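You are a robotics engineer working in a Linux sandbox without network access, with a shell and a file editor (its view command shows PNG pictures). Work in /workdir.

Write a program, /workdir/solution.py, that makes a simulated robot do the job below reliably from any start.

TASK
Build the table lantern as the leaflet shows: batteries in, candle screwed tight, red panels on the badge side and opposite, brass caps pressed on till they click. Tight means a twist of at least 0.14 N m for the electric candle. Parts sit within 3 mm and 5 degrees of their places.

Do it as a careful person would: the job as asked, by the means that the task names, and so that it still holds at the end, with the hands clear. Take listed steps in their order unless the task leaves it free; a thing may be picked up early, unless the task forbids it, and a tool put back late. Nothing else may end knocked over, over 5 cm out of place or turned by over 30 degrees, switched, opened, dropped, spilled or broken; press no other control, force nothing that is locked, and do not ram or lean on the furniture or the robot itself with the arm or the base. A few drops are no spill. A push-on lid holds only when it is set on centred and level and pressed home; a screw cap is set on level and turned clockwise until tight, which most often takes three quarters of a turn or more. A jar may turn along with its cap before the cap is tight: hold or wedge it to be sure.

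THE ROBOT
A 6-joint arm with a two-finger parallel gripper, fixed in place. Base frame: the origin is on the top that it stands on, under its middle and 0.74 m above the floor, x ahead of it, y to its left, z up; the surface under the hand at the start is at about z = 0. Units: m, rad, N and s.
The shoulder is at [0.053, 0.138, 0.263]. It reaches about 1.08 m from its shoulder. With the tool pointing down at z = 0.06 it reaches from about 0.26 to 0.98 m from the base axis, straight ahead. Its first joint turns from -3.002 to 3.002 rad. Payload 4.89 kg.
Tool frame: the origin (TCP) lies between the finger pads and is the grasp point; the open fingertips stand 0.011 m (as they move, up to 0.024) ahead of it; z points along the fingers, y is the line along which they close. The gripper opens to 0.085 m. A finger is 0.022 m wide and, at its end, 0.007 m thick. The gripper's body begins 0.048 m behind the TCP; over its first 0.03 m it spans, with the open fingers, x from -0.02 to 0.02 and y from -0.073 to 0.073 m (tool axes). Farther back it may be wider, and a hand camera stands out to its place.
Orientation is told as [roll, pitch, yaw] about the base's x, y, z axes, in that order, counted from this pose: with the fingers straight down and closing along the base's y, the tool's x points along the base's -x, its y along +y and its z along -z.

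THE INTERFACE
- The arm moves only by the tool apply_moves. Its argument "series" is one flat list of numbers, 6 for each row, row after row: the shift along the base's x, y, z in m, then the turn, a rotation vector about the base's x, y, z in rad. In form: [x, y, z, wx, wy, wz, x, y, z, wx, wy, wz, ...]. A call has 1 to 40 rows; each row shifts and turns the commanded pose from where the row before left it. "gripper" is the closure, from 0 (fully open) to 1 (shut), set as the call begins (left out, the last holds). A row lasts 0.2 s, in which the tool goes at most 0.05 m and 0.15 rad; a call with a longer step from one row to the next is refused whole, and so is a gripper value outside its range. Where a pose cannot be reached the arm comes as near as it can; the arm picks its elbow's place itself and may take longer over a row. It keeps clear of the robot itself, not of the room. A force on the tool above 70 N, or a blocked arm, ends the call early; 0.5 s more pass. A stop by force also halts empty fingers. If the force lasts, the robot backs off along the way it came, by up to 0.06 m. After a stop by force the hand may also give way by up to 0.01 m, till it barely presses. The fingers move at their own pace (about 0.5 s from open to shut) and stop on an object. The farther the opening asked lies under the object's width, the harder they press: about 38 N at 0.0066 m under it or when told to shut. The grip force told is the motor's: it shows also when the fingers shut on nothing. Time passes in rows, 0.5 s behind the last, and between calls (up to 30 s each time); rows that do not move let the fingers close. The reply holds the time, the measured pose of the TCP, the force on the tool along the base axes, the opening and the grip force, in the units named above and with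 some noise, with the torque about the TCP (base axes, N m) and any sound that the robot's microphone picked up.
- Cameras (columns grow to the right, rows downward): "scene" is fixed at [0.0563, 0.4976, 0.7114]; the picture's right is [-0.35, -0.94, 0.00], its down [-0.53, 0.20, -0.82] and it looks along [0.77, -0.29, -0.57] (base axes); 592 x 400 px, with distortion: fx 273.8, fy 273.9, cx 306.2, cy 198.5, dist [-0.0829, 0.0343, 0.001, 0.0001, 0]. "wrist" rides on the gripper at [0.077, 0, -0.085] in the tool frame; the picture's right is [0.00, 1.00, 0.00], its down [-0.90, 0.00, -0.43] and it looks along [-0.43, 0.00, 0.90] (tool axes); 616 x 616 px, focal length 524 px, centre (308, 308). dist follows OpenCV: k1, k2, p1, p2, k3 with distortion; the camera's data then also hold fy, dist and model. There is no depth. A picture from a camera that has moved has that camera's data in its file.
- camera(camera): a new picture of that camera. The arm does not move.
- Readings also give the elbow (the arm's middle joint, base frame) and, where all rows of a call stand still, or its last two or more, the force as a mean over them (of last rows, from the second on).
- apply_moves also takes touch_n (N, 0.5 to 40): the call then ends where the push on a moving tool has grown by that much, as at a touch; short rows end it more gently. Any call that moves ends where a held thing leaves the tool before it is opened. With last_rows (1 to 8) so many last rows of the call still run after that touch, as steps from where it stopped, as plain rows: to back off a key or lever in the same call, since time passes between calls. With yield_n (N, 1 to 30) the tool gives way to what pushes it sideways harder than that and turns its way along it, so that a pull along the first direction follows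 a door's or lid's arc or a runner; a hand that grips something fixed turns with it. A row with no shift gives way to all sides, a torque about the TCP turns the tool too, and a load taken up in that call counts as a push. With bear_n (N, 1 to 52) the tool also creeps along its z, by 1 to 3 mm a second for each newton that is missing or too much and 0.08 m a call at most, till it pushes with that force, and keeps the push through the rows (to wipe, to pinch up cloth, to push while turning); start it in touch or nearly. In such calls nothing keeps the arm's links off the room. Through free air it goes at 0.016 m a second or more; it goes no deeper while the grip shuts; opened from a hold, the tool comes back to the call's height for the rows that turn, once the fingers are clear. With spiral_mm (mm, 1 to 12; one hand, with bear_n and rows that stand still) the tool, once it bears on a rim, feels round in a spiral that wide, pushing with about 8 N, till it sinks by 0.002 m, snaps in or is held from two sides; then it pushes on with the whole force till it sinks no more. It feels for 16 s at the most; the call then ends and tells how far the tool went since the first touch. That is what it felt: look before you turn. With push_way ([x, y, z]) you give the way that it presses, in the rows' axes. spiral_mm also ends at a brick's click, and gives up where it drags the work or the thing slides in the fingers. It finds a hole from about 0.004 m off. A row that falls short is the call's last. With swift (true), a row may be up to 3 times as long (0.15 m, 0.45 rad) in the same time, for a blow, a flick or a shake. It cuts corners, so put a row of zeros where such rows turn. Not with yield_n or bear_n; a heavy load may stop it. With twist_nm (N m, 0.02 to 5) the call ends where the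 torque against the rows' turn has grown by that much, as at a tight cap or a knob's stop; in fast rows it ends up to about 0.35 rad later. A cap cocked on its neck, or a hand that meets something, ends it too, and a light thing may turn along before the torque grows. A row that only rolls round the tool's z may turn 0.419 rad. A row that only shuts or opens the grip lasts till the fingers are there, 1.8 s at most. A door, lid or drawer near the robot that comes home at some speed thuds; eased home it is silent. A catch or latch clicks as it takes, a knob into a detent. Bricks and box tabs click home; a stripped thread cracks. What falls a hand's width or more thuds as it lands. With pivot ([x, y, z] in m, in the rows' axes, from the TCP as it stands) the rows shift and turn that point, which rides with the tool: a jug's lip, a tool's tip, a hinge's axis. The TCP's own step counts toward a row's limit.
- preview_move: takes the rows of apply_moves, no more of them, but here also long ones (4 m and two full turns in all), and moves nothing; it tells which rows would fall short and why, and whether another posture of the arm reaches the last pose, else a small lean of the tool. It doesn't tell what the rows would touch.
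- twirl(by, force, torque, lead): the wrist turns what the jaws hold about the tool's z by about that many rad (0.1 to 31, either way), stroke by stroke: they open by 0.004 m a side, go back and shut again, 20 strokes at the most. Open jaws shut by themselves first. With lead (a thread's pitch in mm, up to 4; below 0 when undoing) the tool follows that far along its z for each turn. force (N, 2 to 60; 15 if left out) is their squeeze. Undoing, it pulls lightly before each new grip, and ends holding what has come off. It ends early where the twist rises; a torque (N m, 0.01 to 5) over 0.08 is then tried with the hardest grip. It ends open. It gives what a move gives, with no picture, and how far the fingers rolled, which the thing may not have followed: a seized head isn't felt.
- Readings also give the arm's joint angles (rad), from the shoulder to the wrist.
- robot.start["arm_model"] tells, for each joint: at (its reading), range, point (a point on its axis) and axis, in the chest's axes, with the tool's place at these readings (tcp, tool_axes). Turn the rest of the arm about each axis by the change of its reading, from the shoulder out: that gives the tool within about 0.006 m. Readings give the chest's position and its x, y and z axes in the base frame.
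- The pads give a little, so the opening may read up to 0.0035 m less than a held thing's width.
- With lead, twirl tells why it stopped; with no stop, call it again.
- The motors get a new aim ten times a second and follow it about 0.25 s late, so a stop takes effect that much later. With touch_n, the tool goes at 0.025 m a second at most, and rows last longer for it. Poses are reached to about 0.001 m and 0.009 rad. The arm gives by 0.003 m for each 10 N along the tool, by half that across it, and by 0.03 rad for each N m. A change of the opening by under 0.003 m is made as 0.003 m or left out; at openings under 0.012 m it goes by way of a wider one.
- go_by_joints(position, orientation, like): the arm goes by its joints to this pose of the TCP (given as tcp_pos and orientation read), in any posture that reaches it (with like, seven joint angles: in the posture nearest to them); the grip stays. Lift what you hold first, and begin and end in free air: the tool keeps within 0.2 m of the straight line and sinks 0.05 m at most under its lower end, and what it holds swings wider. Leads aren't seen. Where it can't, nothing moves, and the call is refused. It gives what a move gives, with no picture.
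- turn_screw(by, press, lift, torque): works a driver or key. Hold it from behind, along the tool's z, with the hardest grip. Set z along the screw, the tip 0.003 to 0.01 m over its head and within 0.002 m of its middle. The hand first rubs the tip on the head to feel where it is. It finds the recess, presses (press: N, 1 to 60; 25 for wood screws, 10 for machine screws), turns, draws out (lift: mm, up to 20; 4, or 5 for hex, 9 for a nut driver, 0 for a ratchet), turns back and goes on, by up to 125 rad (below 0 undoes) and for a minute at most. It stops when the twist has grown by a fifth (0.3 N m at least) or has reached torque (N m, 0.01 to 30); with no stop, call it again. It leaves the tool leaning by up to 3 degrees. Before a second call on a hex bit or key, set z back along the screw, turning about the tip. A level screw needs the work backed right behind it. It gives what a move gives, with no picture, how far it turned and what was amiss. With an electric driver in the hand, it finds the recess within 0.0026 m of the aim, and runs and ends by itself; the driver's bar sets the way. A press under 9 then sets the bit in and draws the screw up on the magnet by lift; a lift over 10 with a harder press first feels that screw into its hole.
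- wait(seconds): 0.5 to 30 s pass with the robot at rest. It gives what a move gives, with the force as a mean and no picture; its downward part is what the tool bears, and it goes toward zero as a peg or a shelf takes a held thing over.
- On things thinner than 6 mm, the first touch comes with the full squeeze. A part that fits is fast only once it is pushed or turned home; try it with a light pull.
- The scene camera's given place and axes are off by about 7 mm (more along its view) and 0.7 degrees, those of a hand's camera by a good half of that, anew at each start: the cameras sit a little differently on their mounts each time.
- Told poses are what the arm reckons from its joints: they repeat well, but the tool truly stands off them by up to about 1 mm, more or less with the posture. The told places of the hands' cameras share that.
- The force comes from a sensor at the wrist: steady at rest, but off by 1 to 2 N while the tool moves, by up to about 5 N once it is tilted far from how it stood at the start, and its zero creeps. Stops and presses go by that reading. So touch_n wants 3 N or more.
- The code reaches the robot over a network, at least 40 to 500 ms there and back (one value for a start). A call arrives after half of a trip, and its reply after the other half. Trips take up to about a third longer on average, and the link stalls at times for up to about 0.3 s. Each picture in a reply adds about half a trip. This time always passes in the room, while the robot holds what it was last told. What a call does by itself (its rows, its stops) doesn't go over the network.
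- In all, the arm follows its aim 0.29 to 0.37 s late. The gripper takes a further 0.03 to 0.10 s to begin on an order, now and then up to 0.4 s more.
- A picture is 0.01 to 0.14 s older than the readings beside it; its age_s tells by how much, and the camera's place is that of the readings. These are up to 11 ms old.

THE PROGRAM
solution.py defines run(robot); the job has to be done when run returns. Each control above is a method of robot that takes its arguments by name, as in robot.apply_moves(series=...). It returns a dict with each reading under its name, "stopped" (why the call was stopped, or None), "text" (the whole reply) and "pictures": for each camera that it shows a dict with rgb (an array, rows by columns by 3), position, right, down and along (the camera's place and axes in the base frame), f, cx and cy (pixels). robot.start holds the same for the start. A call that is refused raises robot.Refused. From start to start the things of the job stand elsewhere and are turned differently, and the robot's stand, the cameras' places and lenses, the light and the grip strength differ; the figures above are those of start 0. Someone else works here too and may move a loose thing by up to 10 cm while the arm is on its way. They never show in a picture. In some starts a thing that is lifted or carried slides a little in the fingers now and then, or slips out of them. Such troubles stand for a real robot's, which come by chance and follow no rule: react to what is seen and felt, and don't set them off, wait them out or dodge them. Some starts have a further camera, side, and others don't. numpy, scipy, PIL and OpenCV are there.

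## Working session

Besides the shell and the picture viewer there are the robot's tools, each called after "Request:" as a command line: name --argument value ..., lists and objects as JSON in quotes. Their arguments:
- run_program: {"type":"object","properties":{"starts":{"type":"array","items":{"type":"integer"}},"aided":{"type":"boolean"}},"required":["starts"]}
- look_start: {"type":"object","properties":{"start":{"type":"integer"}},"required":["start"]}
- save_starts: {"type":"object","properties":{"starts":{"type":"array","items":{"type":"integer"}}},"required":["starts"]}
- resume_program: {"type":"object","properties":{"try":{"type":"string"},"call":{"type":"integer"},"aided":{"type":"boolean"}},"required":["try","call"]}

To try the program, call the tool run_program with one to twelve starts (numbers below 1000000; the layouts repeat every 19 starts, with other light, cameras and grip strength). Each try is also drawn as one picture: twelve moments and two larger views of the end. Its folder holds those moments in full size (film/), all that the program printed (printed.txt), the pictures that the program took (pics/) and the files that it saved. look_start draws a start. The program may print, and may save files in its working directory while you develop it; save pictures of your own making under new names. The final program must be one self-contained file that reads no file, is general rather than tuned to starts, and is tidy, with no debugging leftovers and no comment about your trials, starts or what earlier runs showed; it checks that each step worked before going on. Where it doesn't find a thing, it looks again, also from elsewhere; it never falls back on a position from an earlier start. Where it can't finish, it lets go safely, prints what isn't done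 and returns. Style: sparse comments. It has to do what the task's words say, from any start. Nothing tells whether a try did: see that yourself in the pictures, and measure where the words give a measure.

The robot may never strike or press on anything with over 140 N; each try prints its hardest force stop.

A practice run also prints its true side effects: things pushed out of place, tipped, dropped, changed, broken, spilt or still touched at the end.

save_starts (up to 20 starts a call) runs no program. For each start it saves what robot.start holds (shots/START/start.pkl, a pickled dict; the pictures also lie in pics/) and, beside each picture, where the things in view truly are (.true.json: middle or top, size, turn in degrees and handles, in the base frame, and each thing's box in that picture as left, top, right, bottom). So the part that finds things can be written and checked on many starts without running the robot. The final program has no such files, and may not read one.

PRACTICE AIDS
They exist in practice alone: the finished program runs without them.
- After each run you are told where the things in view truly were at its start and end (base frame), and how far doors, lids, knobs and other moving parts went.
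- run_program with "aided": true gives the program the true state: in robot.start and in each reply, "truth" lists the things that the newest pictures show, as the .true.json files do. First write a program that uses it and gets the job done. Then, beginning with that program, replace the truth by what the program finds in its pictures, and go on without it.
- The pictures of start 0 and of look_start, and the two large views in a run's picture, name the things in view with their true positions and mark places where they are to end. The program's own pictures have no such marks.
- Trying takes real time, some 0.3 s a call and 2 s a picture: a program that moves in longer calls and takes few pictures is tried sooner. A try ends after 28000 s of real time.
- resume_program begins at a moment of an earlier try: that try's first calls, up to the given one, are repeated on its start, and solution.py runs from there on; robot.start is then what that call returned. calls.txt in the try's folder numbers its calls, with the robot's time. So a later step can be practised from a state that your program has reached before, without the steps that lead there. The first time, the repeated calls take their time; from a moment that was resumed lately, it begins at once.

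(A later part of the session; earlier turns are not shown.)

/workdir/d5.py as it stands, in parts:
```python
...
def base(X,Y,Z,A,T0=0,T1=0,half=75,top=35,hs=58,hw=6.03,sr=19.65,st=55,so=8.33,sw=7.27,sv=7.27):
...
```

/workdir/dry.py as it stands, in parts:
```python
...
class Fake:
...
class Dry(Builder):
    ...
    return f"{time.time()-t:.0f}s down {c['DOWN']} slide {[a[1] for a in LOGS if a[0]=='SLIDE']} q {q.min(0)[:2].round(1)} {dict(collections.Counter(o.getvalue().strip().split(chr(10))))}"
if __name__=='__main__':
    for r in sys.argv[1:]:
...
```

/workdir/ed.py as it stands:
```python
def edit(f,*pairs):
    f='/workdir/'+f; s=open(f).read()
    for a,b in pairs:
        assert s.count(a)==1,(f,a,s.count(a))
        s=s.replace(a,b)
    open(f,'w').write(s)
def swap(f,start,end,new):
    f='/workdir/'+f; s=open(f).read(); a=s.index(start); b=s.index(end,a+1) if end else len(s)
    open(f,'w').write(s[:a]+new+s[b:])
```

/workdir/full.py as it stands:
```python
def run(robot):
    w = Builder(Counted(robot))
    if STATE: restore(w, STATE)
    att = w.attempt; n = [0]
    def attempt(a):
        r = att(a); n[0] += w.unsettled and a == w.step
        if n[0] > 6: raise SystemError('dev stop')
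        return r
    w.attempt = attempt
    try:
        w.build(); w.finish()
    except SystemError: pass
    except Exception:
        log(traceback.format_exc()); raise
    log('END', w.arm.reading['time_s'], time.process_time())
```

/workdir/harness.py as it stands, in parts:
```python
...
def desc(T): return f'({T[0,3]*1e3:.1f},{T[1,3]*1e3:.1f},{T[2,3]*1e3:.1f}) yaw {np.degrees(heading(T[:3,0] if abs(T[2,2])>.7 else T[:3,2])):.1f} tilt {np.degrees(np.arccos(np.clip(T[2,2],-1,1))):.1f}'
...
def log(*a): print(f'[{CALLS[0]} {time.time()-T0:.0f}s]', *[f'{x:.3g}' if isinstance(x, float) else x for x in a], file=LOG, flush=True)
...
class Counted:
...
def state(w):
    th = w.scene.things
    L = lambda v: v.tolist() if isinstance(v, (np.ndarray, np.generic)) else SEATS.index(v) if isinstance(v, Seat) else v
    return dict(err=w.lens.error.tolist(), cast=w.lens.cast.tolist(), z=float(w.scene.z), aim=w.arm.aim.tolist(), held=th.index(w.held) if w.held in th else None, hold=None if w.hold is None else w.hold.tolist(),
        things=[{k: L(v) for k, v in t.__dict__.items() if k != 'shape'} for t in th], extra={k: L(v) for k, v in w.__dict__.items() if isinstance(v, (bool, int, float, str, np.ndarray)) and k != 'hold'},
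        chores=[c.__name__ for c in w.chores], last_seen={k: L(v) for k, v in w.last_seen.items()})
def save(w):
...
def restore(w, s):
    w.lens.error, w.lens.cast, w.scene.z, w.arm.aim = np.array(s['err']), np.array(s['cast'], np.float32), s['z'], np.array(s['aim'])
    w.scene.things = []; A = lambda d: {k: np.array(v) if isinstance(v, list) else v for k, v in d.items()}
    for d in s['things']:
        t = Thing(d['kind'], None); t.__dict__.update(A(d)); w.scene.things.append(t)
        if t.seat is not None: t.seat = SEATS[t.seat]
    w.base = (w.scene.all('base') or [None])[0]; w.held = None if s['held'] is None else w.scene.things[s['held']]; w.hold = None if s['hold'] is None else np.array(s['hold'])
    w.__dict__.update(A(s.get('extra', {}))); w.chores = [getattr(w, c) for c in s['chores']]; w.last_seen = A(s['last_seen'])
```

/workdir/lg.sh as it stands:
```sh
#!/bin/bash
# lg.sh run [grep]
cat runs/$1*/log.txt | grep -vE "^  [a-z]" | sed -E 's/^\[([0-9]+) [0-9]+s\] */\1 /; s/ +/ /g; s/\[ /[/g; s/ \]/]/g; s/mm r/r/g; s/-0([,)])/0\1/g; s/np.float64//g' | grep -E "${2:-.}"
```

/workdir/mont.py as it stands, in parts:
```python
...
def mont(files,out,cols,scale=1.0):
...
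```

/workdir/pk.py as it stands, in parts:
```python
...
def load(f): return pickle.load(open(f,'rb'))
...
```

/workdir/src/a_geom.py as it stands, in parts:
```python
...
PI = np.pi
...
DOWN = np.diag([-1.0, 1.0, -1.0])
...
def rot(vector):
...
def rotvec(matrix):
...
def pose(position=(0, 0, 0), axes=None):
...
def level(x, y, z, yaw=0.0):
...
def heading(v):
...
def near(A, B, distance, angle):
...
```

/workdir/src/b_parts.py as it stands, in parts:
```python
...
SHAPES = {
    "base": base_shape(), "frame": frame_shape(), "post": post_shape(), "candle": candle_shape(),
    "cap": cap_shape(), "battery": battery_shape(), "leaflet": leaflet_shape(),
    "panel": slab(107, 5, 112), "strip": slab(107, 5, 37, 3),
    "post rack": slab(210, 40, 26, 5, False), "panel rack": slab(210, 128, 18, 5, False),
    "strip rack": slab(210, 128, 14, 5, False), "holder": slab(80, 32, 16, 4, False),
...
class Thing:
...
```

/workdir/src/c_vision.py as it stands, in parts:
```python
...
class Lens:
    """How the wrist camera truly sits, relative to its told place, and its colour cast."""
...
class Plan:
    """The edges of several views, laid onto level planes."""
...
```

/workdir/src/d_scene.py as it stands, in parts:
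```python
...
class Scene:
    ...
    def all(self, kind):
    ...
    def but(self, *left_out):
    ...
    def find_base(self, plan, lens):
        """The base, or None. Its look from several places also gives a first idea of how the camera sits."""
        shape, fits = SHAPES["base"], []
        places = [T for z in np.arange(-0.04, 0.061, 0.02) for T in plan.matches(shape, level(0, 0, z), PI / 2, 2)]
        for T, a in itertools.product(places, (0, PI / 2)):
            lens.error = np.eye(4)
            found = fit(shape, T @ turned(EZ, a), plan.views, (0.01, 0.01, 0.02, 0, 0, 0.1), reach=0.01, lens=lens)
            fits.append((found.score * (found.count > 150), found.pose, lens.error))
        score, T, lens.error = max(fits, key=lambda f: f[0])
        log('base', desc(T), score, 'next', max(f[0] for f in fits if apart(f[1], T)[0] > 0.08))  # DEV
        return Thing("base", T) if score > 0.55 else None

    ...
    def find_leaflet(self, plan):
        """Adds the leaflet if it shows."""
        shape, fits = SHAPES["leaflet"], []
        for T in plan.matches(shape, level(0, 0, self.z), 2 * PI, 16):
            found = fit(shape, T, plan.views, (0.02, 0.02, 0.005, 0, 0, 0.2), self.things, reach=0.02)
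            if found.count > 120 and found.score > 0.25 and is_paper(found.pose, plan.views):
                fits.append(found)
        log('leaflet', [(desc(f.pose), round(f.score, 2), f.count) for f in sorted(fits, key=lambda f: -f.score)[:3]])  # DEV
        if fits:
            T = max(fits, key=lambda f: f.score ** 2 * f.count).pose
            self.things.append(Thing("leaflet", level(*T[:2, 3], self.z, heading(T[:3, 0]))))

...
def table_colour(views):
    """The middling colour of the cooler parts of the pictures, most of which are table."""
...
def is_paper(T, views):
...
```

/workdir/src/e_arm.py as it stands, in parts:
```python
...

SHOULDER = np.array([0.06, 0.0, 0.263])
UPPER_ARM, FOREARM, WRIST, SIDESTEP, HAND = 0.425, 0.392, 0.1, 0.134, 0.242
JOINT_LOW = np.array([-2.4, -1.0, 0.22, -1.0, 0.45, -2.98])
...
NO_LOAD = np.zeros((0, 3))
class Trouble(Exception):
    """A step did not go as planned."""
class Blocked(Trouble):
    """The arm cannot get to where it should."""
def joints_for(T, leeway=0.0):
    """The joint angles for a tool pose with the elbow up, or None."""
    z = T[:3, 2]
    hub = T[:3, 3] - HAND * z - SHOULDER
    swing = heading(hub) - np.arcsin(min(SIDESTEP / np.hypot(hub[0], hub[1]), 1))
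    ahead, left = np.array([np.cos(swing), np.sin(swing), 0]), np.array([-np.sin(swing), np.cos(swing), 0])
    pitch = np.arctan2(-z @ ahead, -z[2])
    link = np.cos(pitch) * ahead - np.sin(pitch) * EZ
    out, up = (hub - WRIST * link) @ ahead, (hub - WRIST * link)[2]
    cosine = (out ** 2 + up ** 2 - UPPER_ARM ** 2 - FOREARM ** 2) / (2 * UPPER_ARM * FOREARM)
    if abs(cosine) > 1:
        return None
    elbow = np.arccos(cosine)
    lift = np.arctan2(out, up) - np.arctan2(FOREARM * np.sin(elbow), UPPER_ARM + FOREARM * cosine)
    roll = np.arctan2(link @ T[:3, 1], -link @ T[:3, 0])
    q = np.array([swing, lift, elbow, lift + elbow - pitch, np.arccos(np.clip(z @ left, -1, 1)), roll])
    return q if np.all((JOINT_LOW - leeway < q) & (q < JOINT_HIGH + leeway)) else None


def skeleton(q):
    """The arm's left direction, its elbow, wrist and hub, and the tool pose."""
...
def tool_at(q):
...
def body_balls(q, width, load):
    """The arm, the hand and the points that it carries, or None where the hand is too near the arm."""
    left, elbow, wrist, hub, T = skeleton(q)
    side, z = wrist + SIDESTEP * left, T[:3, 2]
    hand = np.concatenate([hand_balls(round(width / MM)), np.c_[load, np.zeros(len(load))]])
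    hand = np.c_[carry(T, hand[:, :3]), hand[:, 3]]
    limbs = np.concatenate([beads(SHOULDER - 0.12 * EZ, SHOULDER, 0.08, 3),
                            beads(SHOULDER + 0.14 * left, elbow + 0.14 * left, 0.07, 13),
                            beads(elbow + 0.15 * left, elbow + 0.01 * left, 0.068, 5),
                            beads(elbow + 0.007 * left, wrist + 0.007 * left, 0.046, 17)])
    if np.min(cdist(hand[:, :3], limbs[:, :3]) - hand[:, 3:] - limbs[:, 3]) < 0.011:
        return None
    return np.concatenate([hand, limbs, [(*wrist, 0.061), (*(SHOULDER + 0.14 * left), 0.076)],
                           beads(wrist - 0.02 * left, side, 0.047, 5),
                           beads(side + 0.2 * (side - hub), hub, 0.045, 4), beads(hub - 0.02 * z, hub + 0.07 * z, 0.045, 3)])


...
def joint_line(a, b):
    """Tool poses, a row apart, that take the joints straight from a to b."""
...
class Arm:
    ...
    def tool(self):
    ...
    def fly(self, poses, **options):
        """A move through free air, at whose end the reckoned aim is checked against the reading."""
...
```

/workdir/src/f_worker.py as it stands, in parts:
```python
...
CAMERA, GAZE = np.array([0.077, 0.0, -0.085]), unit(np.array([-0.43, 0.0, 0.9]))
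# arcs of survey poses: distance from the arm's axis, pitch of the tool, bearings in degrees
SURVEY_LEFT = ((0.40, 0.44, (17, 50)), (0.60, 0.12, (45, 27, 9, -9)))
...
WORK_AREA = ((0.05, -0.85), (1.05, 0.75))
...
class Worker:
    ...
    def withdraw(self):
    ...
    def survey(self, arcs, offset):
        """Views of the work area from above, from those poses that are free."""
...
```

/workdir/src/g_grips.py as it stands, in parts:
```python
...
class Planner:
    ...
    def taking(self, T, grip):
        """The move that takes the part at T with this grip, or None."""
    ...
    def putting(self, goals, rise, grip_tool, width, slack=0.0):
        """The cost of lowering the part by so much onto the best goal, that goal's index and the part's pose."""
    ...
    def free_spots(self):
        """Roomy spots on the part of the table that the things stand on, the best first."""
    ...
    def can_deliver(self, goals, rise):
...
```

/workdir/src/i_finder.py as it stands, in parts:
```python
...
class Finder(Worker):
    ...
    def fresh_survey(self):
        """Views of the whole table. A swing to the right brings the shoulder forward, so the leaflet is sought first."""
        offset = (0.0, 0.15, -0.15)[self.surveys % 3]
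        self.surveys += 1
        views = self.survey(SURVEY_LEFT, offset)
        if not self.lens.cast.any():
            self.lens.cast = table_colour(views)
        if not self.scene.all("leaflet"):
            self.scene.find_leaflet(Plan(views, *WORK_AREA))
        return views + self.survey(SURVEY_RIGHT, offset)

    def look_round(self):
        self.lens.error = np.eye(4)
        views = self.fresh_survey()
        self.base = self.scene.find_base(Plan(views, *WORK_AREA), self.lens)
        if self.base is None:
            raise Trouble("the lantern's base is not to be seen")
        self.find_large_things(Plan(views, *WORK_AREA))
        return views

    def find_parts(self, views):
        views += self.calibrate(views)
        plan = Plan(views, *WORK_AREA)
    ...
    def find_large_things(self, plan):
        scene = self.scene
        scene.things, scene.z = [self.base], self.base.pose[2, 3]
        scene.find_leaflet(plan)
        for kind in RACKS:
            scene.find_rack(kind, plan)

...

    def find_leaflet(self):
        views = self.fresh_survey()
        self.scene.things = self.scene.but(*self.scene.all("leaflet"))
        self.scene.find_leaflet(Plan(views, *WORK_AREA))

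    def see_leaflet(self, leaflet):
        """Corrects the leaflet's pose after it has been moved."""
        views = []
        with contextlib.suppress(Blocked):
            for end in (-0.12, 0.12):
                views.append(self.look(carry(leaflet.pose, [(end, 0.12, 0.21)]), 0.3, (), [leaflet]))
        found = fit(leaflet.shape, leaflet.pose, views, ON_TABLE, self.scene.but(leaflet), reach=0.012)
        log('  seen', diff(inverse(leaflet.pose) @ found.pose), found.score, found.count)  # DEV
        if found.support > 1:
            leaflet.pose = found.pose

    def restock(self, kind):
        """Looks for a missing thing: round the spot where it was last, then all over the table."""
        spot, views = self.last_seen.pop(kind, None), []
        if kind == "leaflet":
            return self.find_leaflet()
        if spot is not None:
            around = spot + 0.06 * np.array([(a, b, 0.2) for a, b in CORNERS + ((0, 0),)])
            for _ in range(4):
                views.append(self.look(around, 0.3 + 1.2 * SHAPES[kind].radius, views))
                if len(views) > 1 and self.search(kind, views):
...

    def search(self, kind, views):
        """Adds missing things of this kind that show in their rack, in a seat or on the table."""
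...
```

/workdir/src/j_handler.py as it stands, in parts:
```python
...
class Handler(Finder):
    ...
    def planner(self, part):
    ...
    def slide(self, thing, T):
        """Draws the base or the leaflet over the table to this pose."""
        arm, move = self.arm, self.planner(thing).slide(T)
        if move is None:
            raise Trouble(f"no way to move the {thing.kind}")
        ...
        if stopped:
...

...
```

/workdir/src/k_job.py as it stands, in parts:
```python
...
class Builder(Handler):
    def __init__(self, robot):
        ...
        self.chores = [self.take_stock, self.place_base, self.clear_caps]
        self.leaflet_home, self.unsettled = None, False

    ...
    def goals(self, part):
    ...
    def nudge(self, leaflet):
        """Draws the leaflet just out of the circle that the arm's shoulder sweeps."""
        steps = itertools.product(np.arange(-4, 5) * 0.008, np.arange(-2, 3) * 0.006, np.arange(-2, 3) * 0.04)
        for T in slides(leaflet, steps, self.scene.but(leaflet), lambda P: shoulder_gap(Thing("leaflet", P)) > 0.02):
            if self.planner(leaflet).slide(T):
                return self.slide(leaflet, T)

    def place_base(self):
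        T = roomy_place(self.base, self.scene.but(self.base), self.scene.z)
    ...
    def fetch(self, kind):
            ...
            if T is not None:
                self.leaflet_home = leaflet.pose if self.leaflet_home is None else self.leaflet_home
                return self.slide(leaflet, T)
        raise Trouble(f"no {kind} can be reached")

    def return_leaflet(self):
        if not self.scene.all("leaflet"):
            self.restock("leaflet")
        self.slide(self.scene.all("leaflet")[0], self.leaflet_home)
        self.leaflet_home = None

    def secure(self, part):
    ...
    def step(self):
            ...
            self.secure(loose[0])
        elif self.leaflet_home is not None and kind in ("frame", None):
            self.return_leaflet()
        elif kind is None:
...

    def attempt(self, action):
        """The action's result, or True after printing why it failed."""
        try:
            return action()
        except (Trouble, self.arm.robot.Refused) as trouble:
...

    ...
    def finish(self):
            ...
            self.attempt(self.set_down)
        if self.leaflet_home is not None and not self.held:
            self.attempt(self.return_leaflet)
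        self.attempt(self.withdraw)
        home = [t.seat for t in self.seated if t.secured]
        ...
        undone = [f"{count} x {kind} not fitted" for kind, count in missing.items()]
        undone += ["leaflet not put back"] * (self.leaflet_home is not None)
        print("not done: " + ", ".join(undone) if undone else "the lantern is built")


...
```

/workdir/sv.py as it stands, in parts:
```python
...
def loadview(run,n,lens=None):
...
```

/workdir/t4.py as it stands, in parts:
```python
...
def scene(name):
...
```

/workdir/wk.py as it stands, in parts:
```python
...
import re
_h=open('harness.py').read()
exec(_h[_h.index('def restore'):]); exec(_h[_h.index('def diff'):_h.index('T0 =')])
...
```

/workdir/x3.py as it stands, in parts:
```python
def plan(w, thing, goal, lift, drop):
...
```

```bash
cd /workdir && python3 - <<'E'
from ed import *
edit('src/d_scene.py',("if score > 0.55 else None","if score > 0.7 else None"),
('''        """Adds the leaflet if it shows."""
        shape, fits = SHAPES["leaflet"], []
''','''        """Adds or replaces the leaflet if it shows."""
        shape, others, fits = SHAPES["leaflet"], self.but(*self.all("leaflet")), []
'''),("0, 0, 0.2), self.things, reach=0.02)","0, 0, 0.2), others, reach=0.02)"),
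('self.things.append(Thing("leaflet", level(*T[:2, 3], self.z, heading(T[:3, 0]))))','self.things = others + [Thing("leaflet", level(*T[:2, 3], self.z, heading(T[:3, 0])))]'))
swap('src/f_worker.py','# arcs of survey','WORK_AREA','''# stages of survey poses: distance from the arm's axis, pitch of the tool, bearings in degrees
SURVEY = (((0.40, 0.44, (17, 50)), (0.60, 0.12, (45, 27, 9))),
          ((0.60, 0.12, (-9, -27)),),
          ((0.60, 0.12, (-45,)), (0.40, 0.44, (-50, -17))))
''')
edit('src/f_worker.py',("        views = []\n        self.withdraw()\n","        views = []\n"))
swap('src/i_finder.py','        offset = (0.0, 0.15','    def look_round','''        offset, views, unsure = (0.0, 0.15, -0.15)[self.surveys % 3], [], not self.scene.all("leaflet")
        self.surveys += 1
        self.withdraw()
        for arcs in SURVEY:
            if views and not self.lens.cast.any():
                self.lens.cast = table_colour(views)
            if views and unsure:
                self.scene.find_leaflet(Plan(views, *WORK_AREA))
            views += self.survey(arcs, offset)
        if not views:
            raise Blocked("no place to look from")
        return views

''')
swap('src/i_finder.py','    def find_leaflet(self):','    def see_leaflet','')
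edit('src/i_finder.py',("return self.find_leaflet()","return self.scene.find_leaflet(Plan(self.fresh_survey(), *WORK_AREA))"),
('''        self.find_large_things(Plan(views, *WORK_AREA))
        return views
''','''        self.find_large_things(Plan(views, *WORK_AREA))
        if not self.scene.all("leaflet") and self.surveys < 3:
            raise Trouble("the leaflet is not to be seen")
        return views
'''),("scene.things, scene.z = [self.base], self.base.pose[2, 3]","scene.things, scene.z = [self.base] + scene.all(\"leaflet\"), self.base.pose[2, 3]"))
E
cat > t30.py <<'E'
from sv import *
for r in sorted(glob.glob('runs/030*'))+sorted(glob.glob('runs/026*')):
    r=r[5:]; fs=[int(f[-7:-4]) for f in sorted(glob.glob(f'runs/{r}/v*.pkl'))]
    if len(fs)<12: continue
    lens=Lens(); views=[loadview(r,n,lens) for n in (fs[:5] if '76' in r else fs[:10])]; sw=[joints_for(v.tool)[0] for v in views]
    import dev; dev.log=lambda *a:0
    out=[]
    for lim in (-.1,-.8):
        vs=[v for v,s in zip(views,sw) if s>lim and not (np.hypot(*v.tool[:2,3])<.55 and s<-.1)]
        if not lens.cast.any(): lens.cast=table_colour(vs)
        sc=Scene(); sc.find_leaflet(Plan(vs,*WORK_AREA)); out+=[len(vs),[desc(t.pose)[:29] for t in sc.things]]
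    print(r,*out,[desc(t.pose)[:30] for t in loadview(r,fs[min(25,len(fs)-1)]).things if t.kind=='leaflet'])
P=lambda p,o: pose(np.array(p)/1e3,Rotation.from_euler('xyz',o).as_matrix()@DOWN)
A=P([309.1,378.6,297.2],[-0.522,0.0,0.904]); B=pose(A[:3,3]+np.array([-80.99,-144.98,86.71])/1e3,rot(np.array([422.89,300.3,-568.53])/1e3)@A[:3,:3])
print(joints_for(A),joints_for(B,.2),joints_for(P([277.7,280.9,372.1],[-0.243,-0.012,0.592])))
E
python3 t30.py; cat probe_self.py | head -40
```

```text
030_start63 5 [] 7 [] ['(476.2,-343.2,20.4) yaw 99.7 t']
030_start66 5 ['(134.7,68.2,0.0) yaw -90.5 ti'] 7 [] ['(477.3,-178.9,19.9) yaw 96.5 t']
030_start68 5 [] 7 [] ['(475.6,-388.1,19.8) yaw 79.6 t']
030_start73 5 [] 7 [] ['(473.1,-389.4,19.9) yaw 100.2 ']
030_start74 5 ['(135.9,68.7,0.0) yaw -89.9 ti'] 7 [] ['(436.2,-275.0,19.9) yaw 89.2 t']
030_start76 5 ['(390.8,239.4,0.0) yaw 53.2 ti'] 5 ['(390.8,239.4,0.0) yaw 53.2 ti'] ['(446.2,270.6,-11.8) yaw 51.8 t']
026_start47 5 [] 7 [] ['(461.8,-155.4,20.3) yaw 97.1 t']
026_start48 5 [] 7 [] ['(428.7,-347.7,20.0) yaw 78.3 t']
026_start49 5 [] 7 [] ['(475.4,-390.3,26.1) yaw 80.0 t']
026_start50 5 [] 7 [] ['(445.9,-383.4,19.7) yaw 86.4 t']
026_start51 5 [] 7 [] ['(476.5,-439.7,20.3) yaw 88.8 t']
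026_start52 5 [] 7 [] ['(484.6,-328.2,20.1) yaw 96.7 t']
026_start53 5 [] 7 [] ['(475.1,-340.9,19.2) yaw 80.5 t']
026_start54 5 [] 7 [] ['(476.1,-389.5,15.5) yaw 101.4 ']
026_start56 5 [] 7 [] ['(476.4,-260.0,19.2) yaw 86.2 t']
026_start57 5 ['(436.8,257.2,0.0) yaw 55.0 ti'] 7 ['(436.8,257.2,0.0) yaw 55.0 ti'] ['(841.3,37.2,-10.7) yaw -134.8 ']
[0.959  0.0242 2.0172 2.0098 2.0919 0.0635] [ 0.4723 -0.586   2.1334  1.5438  1.5809  0.1492] [ 0.6966 -0.3291  2.0454  1.7023  1.8137  0.1077]
import re
def run(robot):
    w = Builder(Counted(robot)); arm = w.arm
    q0 = np.array([0.0, 0.35, 1.2, 1.55, PI / 2, 0.0])
    arm.fly(joint_line(joints_for(arm.aim), q0)); arm.grip(0.05)
    rng = np.random.default_rng(0); out = []
    for i in range(500):
        q4 = rng.uniform(-0.8, 4.2); q6 = rng.uniform(-2.95, 2.95); q5 = rng.choice([0.3, 2.9], p=[.25, .75])
        a = q0.copy(); a[5] = q6; b = a.copy()
        if i % 2: b[3] = rng.uniform(0.5, 3.0); c = b.copy(); c[4] = q5
        else: b[4] = rng.uniform(0.5, 2.6); c = b.copy(); c[3] = rng.choice([-1.0, 4.6])
        qs = [q0] + list(np.linspace(q0, b, 11)[1:]) + list(np.linspace(b, c, 31)[1:])
        way = [tool_at(q) for q in qs]
        rows = [(*(B[:3, 3] - A[:3, 3]), *rotvec(B[:3, :3] @ A[:3, :3].T)) for A, B in zip(way, way[1:])]
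        try: t = robot.preview_move(series=[float(v) for r in rows for v in r])['text']
        except robot.Refused as e: t = 'REF ' + str(e)
        out.append((np.array(qs), t))
    pickle.dump(out, open('self.pkl', 'wb'))
```

```bash
cd /workdir && cat > x5.py <<'E'
import re
def run(robot):
    w = Builder(Counted(robot)); arm = w.arm
    log({k: (p['position'], p['along']) for k, p in robot.start['pictures'].items()}, list(robot.start))
    w.withdraw()
    q0 = np.array([0.3, 0.2, 1.2, 1.4, PI / 2, 0.0])
    arm.fly(joint_line(joints_for(arm.aim), q0))
    def test(b, c):
        qs = [q0] + list(np.linspace(q0, b, 11)[1:]) + list(np.linspace(b, c, 31)[1:])
        way = [tool_at(q) for q in qs]
        rows = [(*(B[:3, 3] - A[:3, 3]), *rotvec(B[:3, :3] @ A[:3, :3].T)) for A, B in zip(way, way[1:])]
        try: t = robot.preview_move(series=[float(v) for r in rows for v in r])['text']
        except robot.Refused as e: t = 'REF ' + str(e)
        m = re.search(r'rows? (\d+)', t)
        log(b.round(2), m and int(m[1]) <= 40 and (qs[int(m[1])], [x.round(2) for x in skeleton(qs[int(m[1])])[1:4]]), re.findall(r"row \d+: [^;]*", t)[:1] or t[:60])
    test(np.array([0.959, 0.0242, 2.0172, 2.0098, 2.0919, 0.0635]), np.array([0.4723, -0.586, 2.1334, 1.5438, 1.5809, 0.1492]))
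    for s in np.arange(-2, 1.6, .5):
        test(np.array([s, 0.3, 1.4, 1.7, PI / 2, 0]), np.array([s, -1.0, 2.5, 1.5, PI / 2, 0]))
E
python3 build.py x5.py
```

```text
(no output)
```

Request:
run_program --starts '[76]' --aided true

```text
start 76: the program ran to its end; ended at 8 s after 11 calls; force stops 0; side effects: none; picture: runs/031_start76/film.png
truly, at the start (base frame, m): lantern base middle [0.537, 0.071, 0.028], turned 45.0 degrees; lantern battery middle [0.58, -0.055, 0.025], turned 46.0 degrees; lantern battery middle [0.49, 0.206, 0.025], turned -169.0 degrees; grooved post middle [0.596, 0.256, 0.102], turned 45.0 degrees; grooved post middle [0.635, 0.295, 0.102], turned 135.0 degrees; grooved post middle [0.674, 0.334, 0.102], turned 45.0 degrees; grooved post middle [0.712, 0.373, 0.102], turned -45.0 degrees; red paper panel middle [0.258, -0.138, 0.06], turned 135.0 degrees; lattice strip middle [0.377, -0.253, 0.023], turned 135.0 degrees; blue paper panel middle [0.297, -0.099, 0.06], turned 135.0 degrees; lattice strip middle [0.415, -0.214, 0.023], turned 135.0 degrees; red paper panel middle [0.336, -0.06, 0.06], turned 135.0 degrees; lattice strip middle [0.454, -0.175, 0.023], turned 135.0 degrees; blue paper panel middle [0.378, -0.018, 0.06], turned 135.0 degrees; lattice strip middle [0.493, -0.136, 0.023], turned 135.0 degrees; lantern top frame middle [0.852, 0.232, 0.025], turned -147.0 degrees
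truly, at the end (base frame, m): lantern base middle [0.537, 0.071, 0.028], turned 45.0 degrees; lantern battery middle [0.58, -0.055, 0.025], turned 46.0 degrees; lantern battery middle [0.49, 0.206, 0.025], turned -169.0 degrees; grooved post middle [0.596, 0.256, 0.102], turned 45.0 degrees; grooved post middle [0.635, 0.295, 0.102], turned 135.0 degrees; grooved post middle [0.674, 0.334, 0.102], turned 45.0 degrees; grooved post middle [0.712, 0.373, 0.102], turned -45.0 degrees; red paper panel middle [0.258, -0.138, 0.06], turned 135.0 degrees; lattice strip middle [0.377, -0.253, 0.023], turned 135.0 degrees; blue paper panel middle [0.297, -0.099, 0.06], turned 135.0 degrees; lattice strip middle [0.415, -0.214, 0.023], turned 135.0 degrees; red paper panel middle [0.336, -0.06, 0.06], turned 135.0 degrees; lattice strip middle [0.454, -0.175, 0.023], turned 135.0 degrees; blue paper panel middle [0.378, -0.018, 0.06], turned 135.0 degrees; lattice strip middle [0.493, -0.136, 0.023], turned 135.0 degrees; lantern top frame middle [0.852, 0.232, 0.025], turned -147.0 degrees
```

```bash
cd /workdir && ./lg.sh 031_start76 | sed 's/array//g' | cut -c1-330; python3 - <<'E'
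import pickle,numpy as np
for n in range(20):
    s=pickle.load(open(f'/workdir/shots/{n}/start.pkl','rb')); print(n,{k:np.round(p['position'],2).tolist() for k,p in s['pictures'].items() if k!='wrist'})
E
```

```text
0 {'scene': (([0.05, 0.5 , 0.71]), ([0.54, -0.47, -0.7])), 'wrist': (([0.54, 0.22, 0.44]), ([0.43, -0. , -0.9])), 'side': (([0.71, -1.05, 1.05]), ([-0.11, 0.87, -0.48]))} ['stopped', 'text', 'time_s', 'tcp_pos', 'orientation', 'contact_force', 'torque', 'width', 'grasp_force', 'joint angles', 'elbow', 'chest position', 'chest ax
2 [0.96 0.02 2.02 2.01 2.09 0.06] (([0.65, -0.36, 2.09, 1.71, 1.77, 0.12]), [([-0.06, -0.09, 0.66]), ([0.25, 0.14, 0.6]), ([0.25, 0.31, 0.6])]) ["row 29: the arm would meet the robot's body"]
2 [-2. 0.3 1.4 1.7 1.57 0.] (([-2. , 0.3 , 1.4 , 1.7 , 1.57, 0.]), [([0.01, -0.11, 0.67]), ([-0.15, -0.47, 0.62]), ([-0.07, -0.61, 0.62])]) ["row 10: the arm would meet the robot's body"]
2 [-1.5 0.3 1.4 1.7 1.57 0.] None every row is in reach
2 [-1. 0.3 1.4 1.7 1.57 0.] None every row is in reach
2 [-0.5 0.3 1.4 1.7 1.57 0.] None every row is in reach
2 [0. 0.3 1.4 1.7 1.57 0.] None every row is in reach
2 [0.5 0.3 1.4 1.7 1.57 0.] (([0.5 , -0.61, 2.17, 1.56, 1.57, 0.]), [([-0.15, -0.12, 0.61]), ([0.19, 0.07, 0.62]), ([0.21, 0.24, 0.62])]) ["row 31: the arm would meet the robot's body"]
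2 [1. 0.3 1.4 1.7 1.57 0.] (([1. , -0.31, 1.91, 1.61, 1.57, 0.]), [([-0.01, -0.11, 0.67]), ([0.2 , 0.22, 0.65]), ([0.14, 0.38, 0.65])]) ["row 24: the arm would meet the robot's body"]
2 [1.5 0.3 1.4 1.7 1.57 0.] (([1.5 , -0.22, 1.84, 1.62, 1.57, 0.]), [([0.05, -0.09, 0.68]), ([0.08, 0.3 , 0.66]), ([-0.05, 0.41, 0.66])]) ["row 22: the arm would meet the robot's body"]
0 {'scene': [0.06, 0.5, 0.71]}
1 {'scene': [0.23, -0.5, 0.57], 'side': [0.6, -1.6, 1.52]}
2 {'scene': [0.4, -0.5, 0.73], 'side': [0.83, -2.06, 1.13]}
3 {'scene': [0.23, -0.5, 0.57], 'side': [0.88, -0.98, 1.53]}
4 {'scene': [0.23, -0.65, 0.73], 'side': [1.45, -1.05, 1.28]}
5 {'scene': [0.4, -0.5, 0.73], 'side': [0.45, -1.26, 1.53]}
6 {'scene': [0.4, 0.64, 0.73], 'side': [1.84, -0.76, 1.19]}
7 {'scene': [0.22, 0.64, 0.73], 'side': [-0.68, -2.03, 1.63]}
8 {'scene': [0.4, 0.49, 0.73], 'side': [-0.15, -1.55, 1.56]}
9 {'scene': [0.22, -0.5, 0.73]}
10 {'scene': [0.22, -0.65, 0.73], 'side': [0.01, -1.95, 1.3]}
11 {'scene': [0.4, -0.5, 0.57], 'side': [0.85, -1.2, 1.06]}
12 {'scene': [0.23, -0.5, 0.57], 'side': [1.37, -1.06, 1.53]}
13 {'scene': [0.22, -0.5, 0.73], 'side': [1.27, -0.8, 1.07]}
14 {'scene': [0.4, -0.65, 0.73], 'side': [1.29, -0.64, 1.54]}
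15 {'scene': [0.4, -0.65, 0.57], 'side': [0.36, -1.4, 1.39]}
16 {'scene': [0.4, -0.5, 0.73]}
17 {'scene': [0.06, -0.5, 0.57], 'side': [1.55, -0.55, 1.02]}
18 {'scene': [0.4, 0.49, 0.73]}
19 {'scene': [0.4, -0.49, 0.71], 'side': [1.67, -0.98, 1.16]}
```

```bash
cd /workdir && cat > t31.py <<'E'
from dev import *
ims=[]
for n in (1,2,4,6,7,12,13,14,17,19,11,8):
    s=pickle.load(open(f'shots/{n}/start.pkl','rb')); c=s['pictures']['side']
    R=np.array([c['right'],c['down'],c['along']]); pr=lambda P:(lambda Q:Q[:2]/Q[2]*c['f']+(c['cx'],c['cy']))(R@(np.array(P)-c['position']))
    im=np.ascontiguousarray(c['rgb'][...,::-1]); im=(255*(im/255)**.7).astype(np.uint8)
    u=pr((0,0,.35)); sc=330/(c['f']*1.3/np.linalg.norm(np.array(c['position'])-(0,0,.35)))
    im=cv2.warpAffine(im,np.array([[sc,0,165-sc*u[0]],[0,sc,165-sc*u[1]]]),(330,330))
    cv2.putText(im,str(n),(4,16),0,.6,(0,255,255),2); ims.append(im)
mont(ims,'v/a.png',4,1)
E
python3 t31.py
```

```text
(no output)
```

View /workdir/v/a.png

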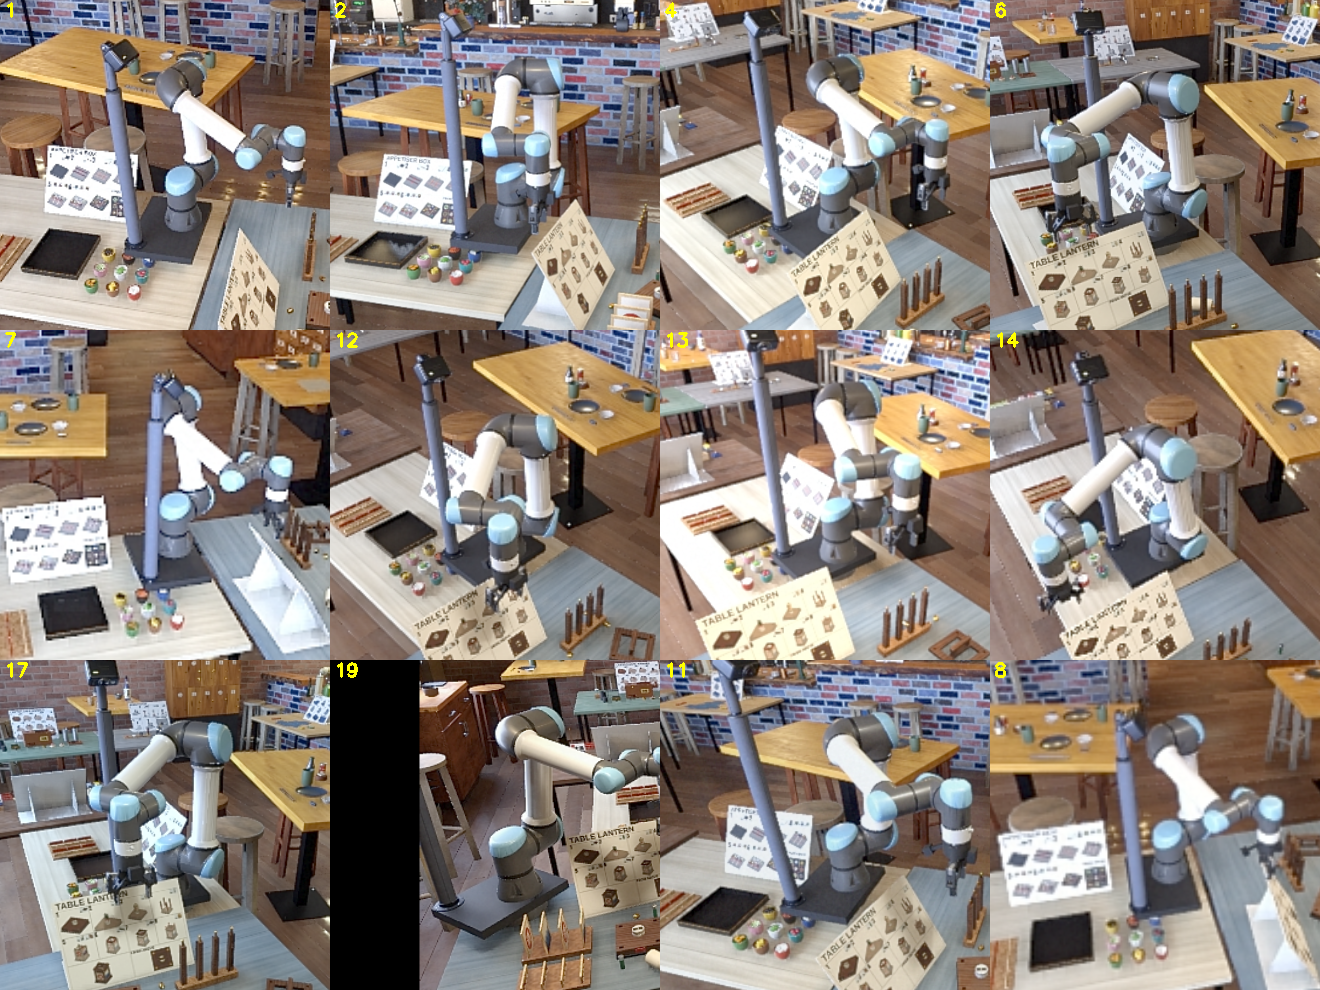

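```bash
cd /workdir && cat > t31.py <<'E'
from dev import *
q0 = np.array([0.3, 0.2, 1.2, 1.4, PI / 2, 0.0])
cases=[(np.array([0.959, 0.0242, 2.0172, 2.0098, 2.0919, 0.0635]), np.array([0.4723, -0.586, 2.1334, 1.5438, 1.5809, 0.1492]),29)]
for s,r in zip(np.arange(-2,1.6,.5),(10,0,0,0,0,31,24,22)): cases.append((np.array([s, 0.3, 1.4, 1.7, PI / 2, 0]), np.array([s, -1.0, 2.5, 1.5, PI / 2, 0]),r))
ok,bad=[],[]
for b,c,r in cases:
    qs = [q0] + list(np.linspace(q0, b, 11)[1:]) + list(np.linspace(b, c, 31)[1:])
    B=[body_balls(q,.085,NO_LOAD) for q in qs]
    ok.append(np.concatenate([x for x in B[:r or 99] if x is not None])); bad+=[B[r]]*(r>0)
res=[]
for x in np.arange(-.16,0,.004):
    for y in np.arange(-.3,-.14,.004):
        g=lambda B:(np.hypot(B[:,0]-x,B[:,1]-y)-B[:,3]).min()
        res.append((max(map(g,bad))-min(map(g,ok)),x,y,[round(g(b),3) for b in bad],[round(g(b),3) for b in ok]))
for r in sorted(res)[:3]: print(np.round(r[:3],3),np.array(r[3]),np.array(r[4]))
E
python3 t31.py
```

```text
[ 0.002 -0.08  -0.208] [0.058 0.002 0.059 0.054 0.056] [0.062 0.058 0.087 0.163 0.171 0.15  0.058 0.072 0.073]
[ 0.002 -0.084 -0.2  ] [0.05  0.009 0.05  0.05  0.047] [0.054 0.063 0.091 0.162 0.166 0.142 0.049 0.068 0.065]
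[ 0.002 -0.08  -0.204] [0.054 0.004 0.056 0.051 0.052] [0.058 0.058 0.087 0.161 0.167 0.146 0.054 0.069 0.069]
```

```bash
cd /workdir && python3 - <<'E'
from ed import *
edit('src/e_arm.py',('''or None where the hand is too near the arm."""''','''or None where the robot would meet itself."""'''),
('''        return None
    return np.concatenate([hand, limbs,''','''        return None
    if np.min(np.linalg.norm(limbs[:, :2] - MAST, axis=1) - limbs[:, 3]) < 0.062:
        return None
    return np.concatenate([hand, limbs,'''),
("SHOULDER = np.array([0.06, 0.0, 0.263])\n","SHOULDER, MAST = np.array([0.06, 0.0, 0.263]), np.array([-0.082, -0.204])\n"))
edit('src/d_scene.py',("            if found.count > 120 and found.score > 0.25 and is_paper(found.pose, plan.views):","""            ahead = found.pose[0, 3] > 0.25
            if ahead and found.count > 120 and found.score > 0.25 and is_paper(found.pose, plan.views):"""))
edit('src/k_job.py',("self.leaflet_home, self.unsettled = None, False","self.leaflet_due, self.unsettled = {}, False"),
('''                self.leaflet_home = leaflet.pose if self.leaflet_home is None else self.leaflet_home
''','''                self.leaflet_due.setdefault(None if kind in ("frame", "cap") else "frame", leaflet.pose)
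'''),
('''    def return_leaflet(self):
        if not self.scene.all("leaflet"):
            self.restock("leaflet")
        self.slide(self.scene.all("leaflet")[0], self.leaflet_home)
        self.leaflet_home = None
''','''    def return_leaflet(self, stage):
        """Puts the leaflet where it is due once this kind of part is next, or at the end for None."""
        self.slide(self.scene.all("leaflet")[0], self.leaflet_due[stage])
        del self.leaflet_due[stage]
'''),
('''        elif self.leaflet_home is not None and kind in ("frame", None):
            self.return_leaflet()''','''        elif kind in self.leaflet_due:
            self.return_leaflet(kind)'''),
('''        if self.leaflet_home is not None and not self.held:
            self.attempt(self.return_leaflet)
''','''        for stage in ("frame", None):
            if stage in self.leaflet_due and not self.held:
                self.attempt(self.return_leaflet, stage)
'''),("(self.leaflet_home is not None)","bool(self.leaflet_due)"),
("def attempt(self, action):","def attempt(self, action, *arguments):"),("return action()","return action(*arguments)"),
('''            if self.planner(leaflet).slide(T):
''','''            if self.planner(leaflet).slide(T):
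                if not near(T, leaflet.pose, 0.015, 0.1):
                    self.leaflet_due.setdefault(None, leaflet.pose)
'''),("np.arange(-4, 5) * 0.008, np.arange(-2, 3) * 0.006, np.arange(-2, 3) * 0.04","np.arange(-10, 11) * 0.01, np.arange(-3, 4) * 0.006, np.arange(-3, 4) * 0.04"))
edit('src/j_handler.py',('''        arm, move = self.arm, self.planner(thing).slide(T)
''','''        T = level(*T[:2, 3], thing.pose[2, 3], heading(T[:3, 0]))
        arm, move = self.arm, self.planner(thing).slide(T)
'''))
edit('harness.py',("chores=[c.__name__ for c in w.chores],","chores=[c.__name__ for c in w.chores], due={k: L(v) for k, v in w.leaflet_due.items()},"),("w.last_seen = A(s['last_seen'])","w.last_seen = A(s['last_seen']); w.leaflet_due = A(s.get('due', {}))"))
edit('full.py',("def attempt(a):","def attempt(a, *k):"),("att(a)","att(a, *k)"))
E
./lg.sh 030_start63 "." | grep -v "push\|lantern d\|true" | cut -c1-170 | sed -n 5,40p; grep -E "^  (candle|cap|battery|leaf|base)" runs/030_start63/log.txt
```

```text
39 hint candle (501.6,-85.7,44.4) yaw 49.6 tilt 90.0 0.8 -> 0.768 ['(501.8,-85.6,44.4) yaw 49.5 tilt 90.0']
43 hint battery (892.1,-364.0,20.4) yaw -0.0 tilt 0.0 0.766 -> 0.723 ['(886.0,-276.5,20.4) yaw -0.0 tilt 0.0']
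47 hint cap (712.5,-196.8,29.4) yaw 80.9 tilt 90.0 0.644 -> 0.673 ['(712.5,-196.9,29.4) yaw 81.4 tilt 90.0']
51 hint cap (578.8,-249.0,29.4) yaw -128.5 tilt 90.0 0.606 -> 0.647 ['(578.8,-248.9,29.4) yaw -127.9 tilt 90.0']
55 hint cap (579.2,-423.1,29.4) yaw -88.7 tilt 90.0 0.598 -> 0.667 ['(579.5,-423.0,29.4) yaw -89.1 tilt 90.0']
59 hint cap (657.1,0.2,29.4) yaw -89.1 tilt 90.0 0.597 -> 0.694 ['(656.9,0.1,29.4) yaw -87.7 tilt 90.0']
59 
59 marks post 0
59 marks post 0
59 marks post 0
65 marks post 3
65 marks panel 0
65 marks panel 0
65 marks panel 0
65 marks panel 0
65 TAKE battery (892.0,-364.3,20.4) yaw 0.0 tilt 0.0 0.0616 [-0.56 1.31 0.41 1.72 1.57 -0.56]
68 confirm d(0.3,0.2,0.0)r(0,0,0) 0.644 121
70 gripped 0.0141 d(-0.2,-0.3,-0.5)r(-2,3,0) [0.4 -0.3 0.1] 40.8
71 PUT 0 [-0.69 0.85 1.23 2.08 1.57 -1.88]
74 hold d(-0.4,-0.3,0.1)r(-3,5,0) 0.654 104
75 lower d(0.1,-0.8,14.7)r(0,2,-5) [-0.7 1.5 6.4]
89 PRESS battery 0 0.3
89 pressed True 0.3
90 TAKE battery (886.0,-276.5,20.4) yaw -0.0 tilt 0.0 0.0461 [-0.48 1.15 0.73 1.88 1.57 -0.48]
93 confirm d(0.2,0.1,0.0)r(0,0,0) 0.702 121
95 gripped 0.0137 d(0.1,-0.7,-0.9)r(-2,0,7) [0.8 0.5 -0.2] 40.6
96 PUT 1 [-0.67 0.85 1.24 2.09 1.57 -1.86]
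99 hold d(-0.5,-0.2,0.1)r(-1,1,0) 0.586 90
100 lower d(-0.0,-0.6,14.6)r(1,1,-6) [-1.8 2.7 6.8]
114 PRESS battery 0 0.392
114 pressed True 0.392
115 SETBACK no candle can be reached
115 SETBACK no candle can be reached
115 SETBACK no candle can be reached
115 SETBACK no candle can be reached
115 SETBACK no candle can be reached
  base (735.9,-372.6,20.4) yaw 68.2 tilt 0.0
  leaflet (476.2,-343.2,20.4) yaw 99.7 tilt 0.0
  candle (501.8,-85.6,44.4) yaw 49.5 tilt 90.0
  battery (892.0,-364.3,20.4) yaw 0.0 tilt 0.0
  battery (886.0,-276.5,20.4) yaw -0.0 tilt 0.0
  cap (712.5,-196.9,29.4) yaw 81.4 tilt 90.0
  cap (578.8,-248.9,29.4) yaw -127.9 tilt 90.0
  cap (579.5,-423.0,29.4) yaw -89.1 tilt 90.0
  cap (656.9,0.1,29.4) yaw -87.7 tilt 90.0
```

```bash
cd /workdir && cat > why.py <<'E'
from dry import *
def why(w,kind,leaflet=False):
  for p in w.scene.all(kind):
    if p.seat: continue
    pl=w.planner(p); print(desc(p.pose))
    if not leaflet: pl.others=[t for t in pl.others if t.kind!='leaflet']
    for k,g in enumerate(pl.grips+pl.rough):
        m=pl.taking(p.pose,g); u=pl.putting(*w.goals(p),g.tool,g.width)[0]
        if m or u<9: print(k,round(g.cost,2),(g.tool[:3,3]*1e3).round(),g.tool[:3,2].round(2),m and round(m.cost,2),round(u,2))
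    print('spots',np.round(pl.free_spots(),2).tolist(),pl.can_deliver(*w.goals(p)))
def load(run,n):
    s=pickle.load(open(glob.glob(f'runs/{run}*/st{n:03d}.pkl')[0],'rb')); w=Dry(Fake(np.array(s['aim']))); restore(w,s); return w
if __name__=='__main__': why(load(sys.argv[1],int(sys.argv[2])),sys.argv[3])
E
python3 why.py 030_start63 115 candle; python3 sv.py 030_start63 37 39 -o
```

```text
(501.8,-85.6,44.4) yaw 49.5 tilt 90.0
0 0.03 [ 4.  0. 50.] [-0.56  0.   -0.83] None 0.0
1 0.03 [ 5.  0. 49.] [-0.72  0.   -0.7 ] None 0.0
2 0.1 [ 6.  0. 48.] [-0.84  0.   -0.54] None 0.0
3 0.17 [ 7.  0. 47.] [-0.93  0.   -0.36] None 0.07
5 0.29 [ 7.  0. 44.] [-1.  0. -0.] 0.82 inf
7 0.43 [-4.  0. 50.] [ 0.56  0.   -0.83] None 0.0
8 0.5 [-5.  0. 49.] [ 0.72  0.   -0.7 ] None 0.0
9 0.53 [10.  0. 58.] [-0.56  0.   -0.83] None 0.0
10 0.53 [12.  0. 56.] [-0.72  0.   -0.7 ] None 0.0
11 0.53 [ 6.  0. 39.] [-0.75  0.    0.67] 0.97 inf
12 0.57 [-6.  0. 48.] [ 0.84  0.   -0.54] None 0.0
13 0.6 [15.  0. 53.] [-0.84  0.   -0.54] None 0.0
14 0.63 [-7.  0. 47.] [ 0.93  0.   -0.36] None 0.0
15 0.67 [16.  0. 50.] [-0.93  0.   -0.36] None 0.06
18 0.76 [-7.  0. 44.] [ 1.  0. -0.] 1.29 inf
19 0.79 [17.  0. 44.] [-1.  0. -0.] 1.09 inf
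21 0.9 [16.  0. 38.] [-0.95  0.    0.32] 1.25 inf
22 0.93 [-10.   0.  58.] [ 0.56  0.   -0.83] None 0.0
23 1.0 [-12.   0.  56.] [ 0.72  0.   -0.7 ] None 0.0
24 1.0 [-6.  0. 39.] [0.75 0.   0.67] 1.43 inf
25 1.03 [13.  0. 32.] [-0.75  0.    0.67] 1.03 inf
26 1.07 [-15.   0.  53.] [ 0.84  0.   -0.54] None 0.0
27 1.13 [-16.   0.  50.] [ 0.93  0.   -0.36] None 0.0
29 1.26 [-17.   0.  44.] [ 1.  0. -0.] 1.55 inf
30 1.37 [-16.   0.  38.] [0.95 0.   0.32] 1.72 inf
31 1.5 [-13.   0.  32.] [0.75 0.   0.67] 1.5 inf
spots [] False
```

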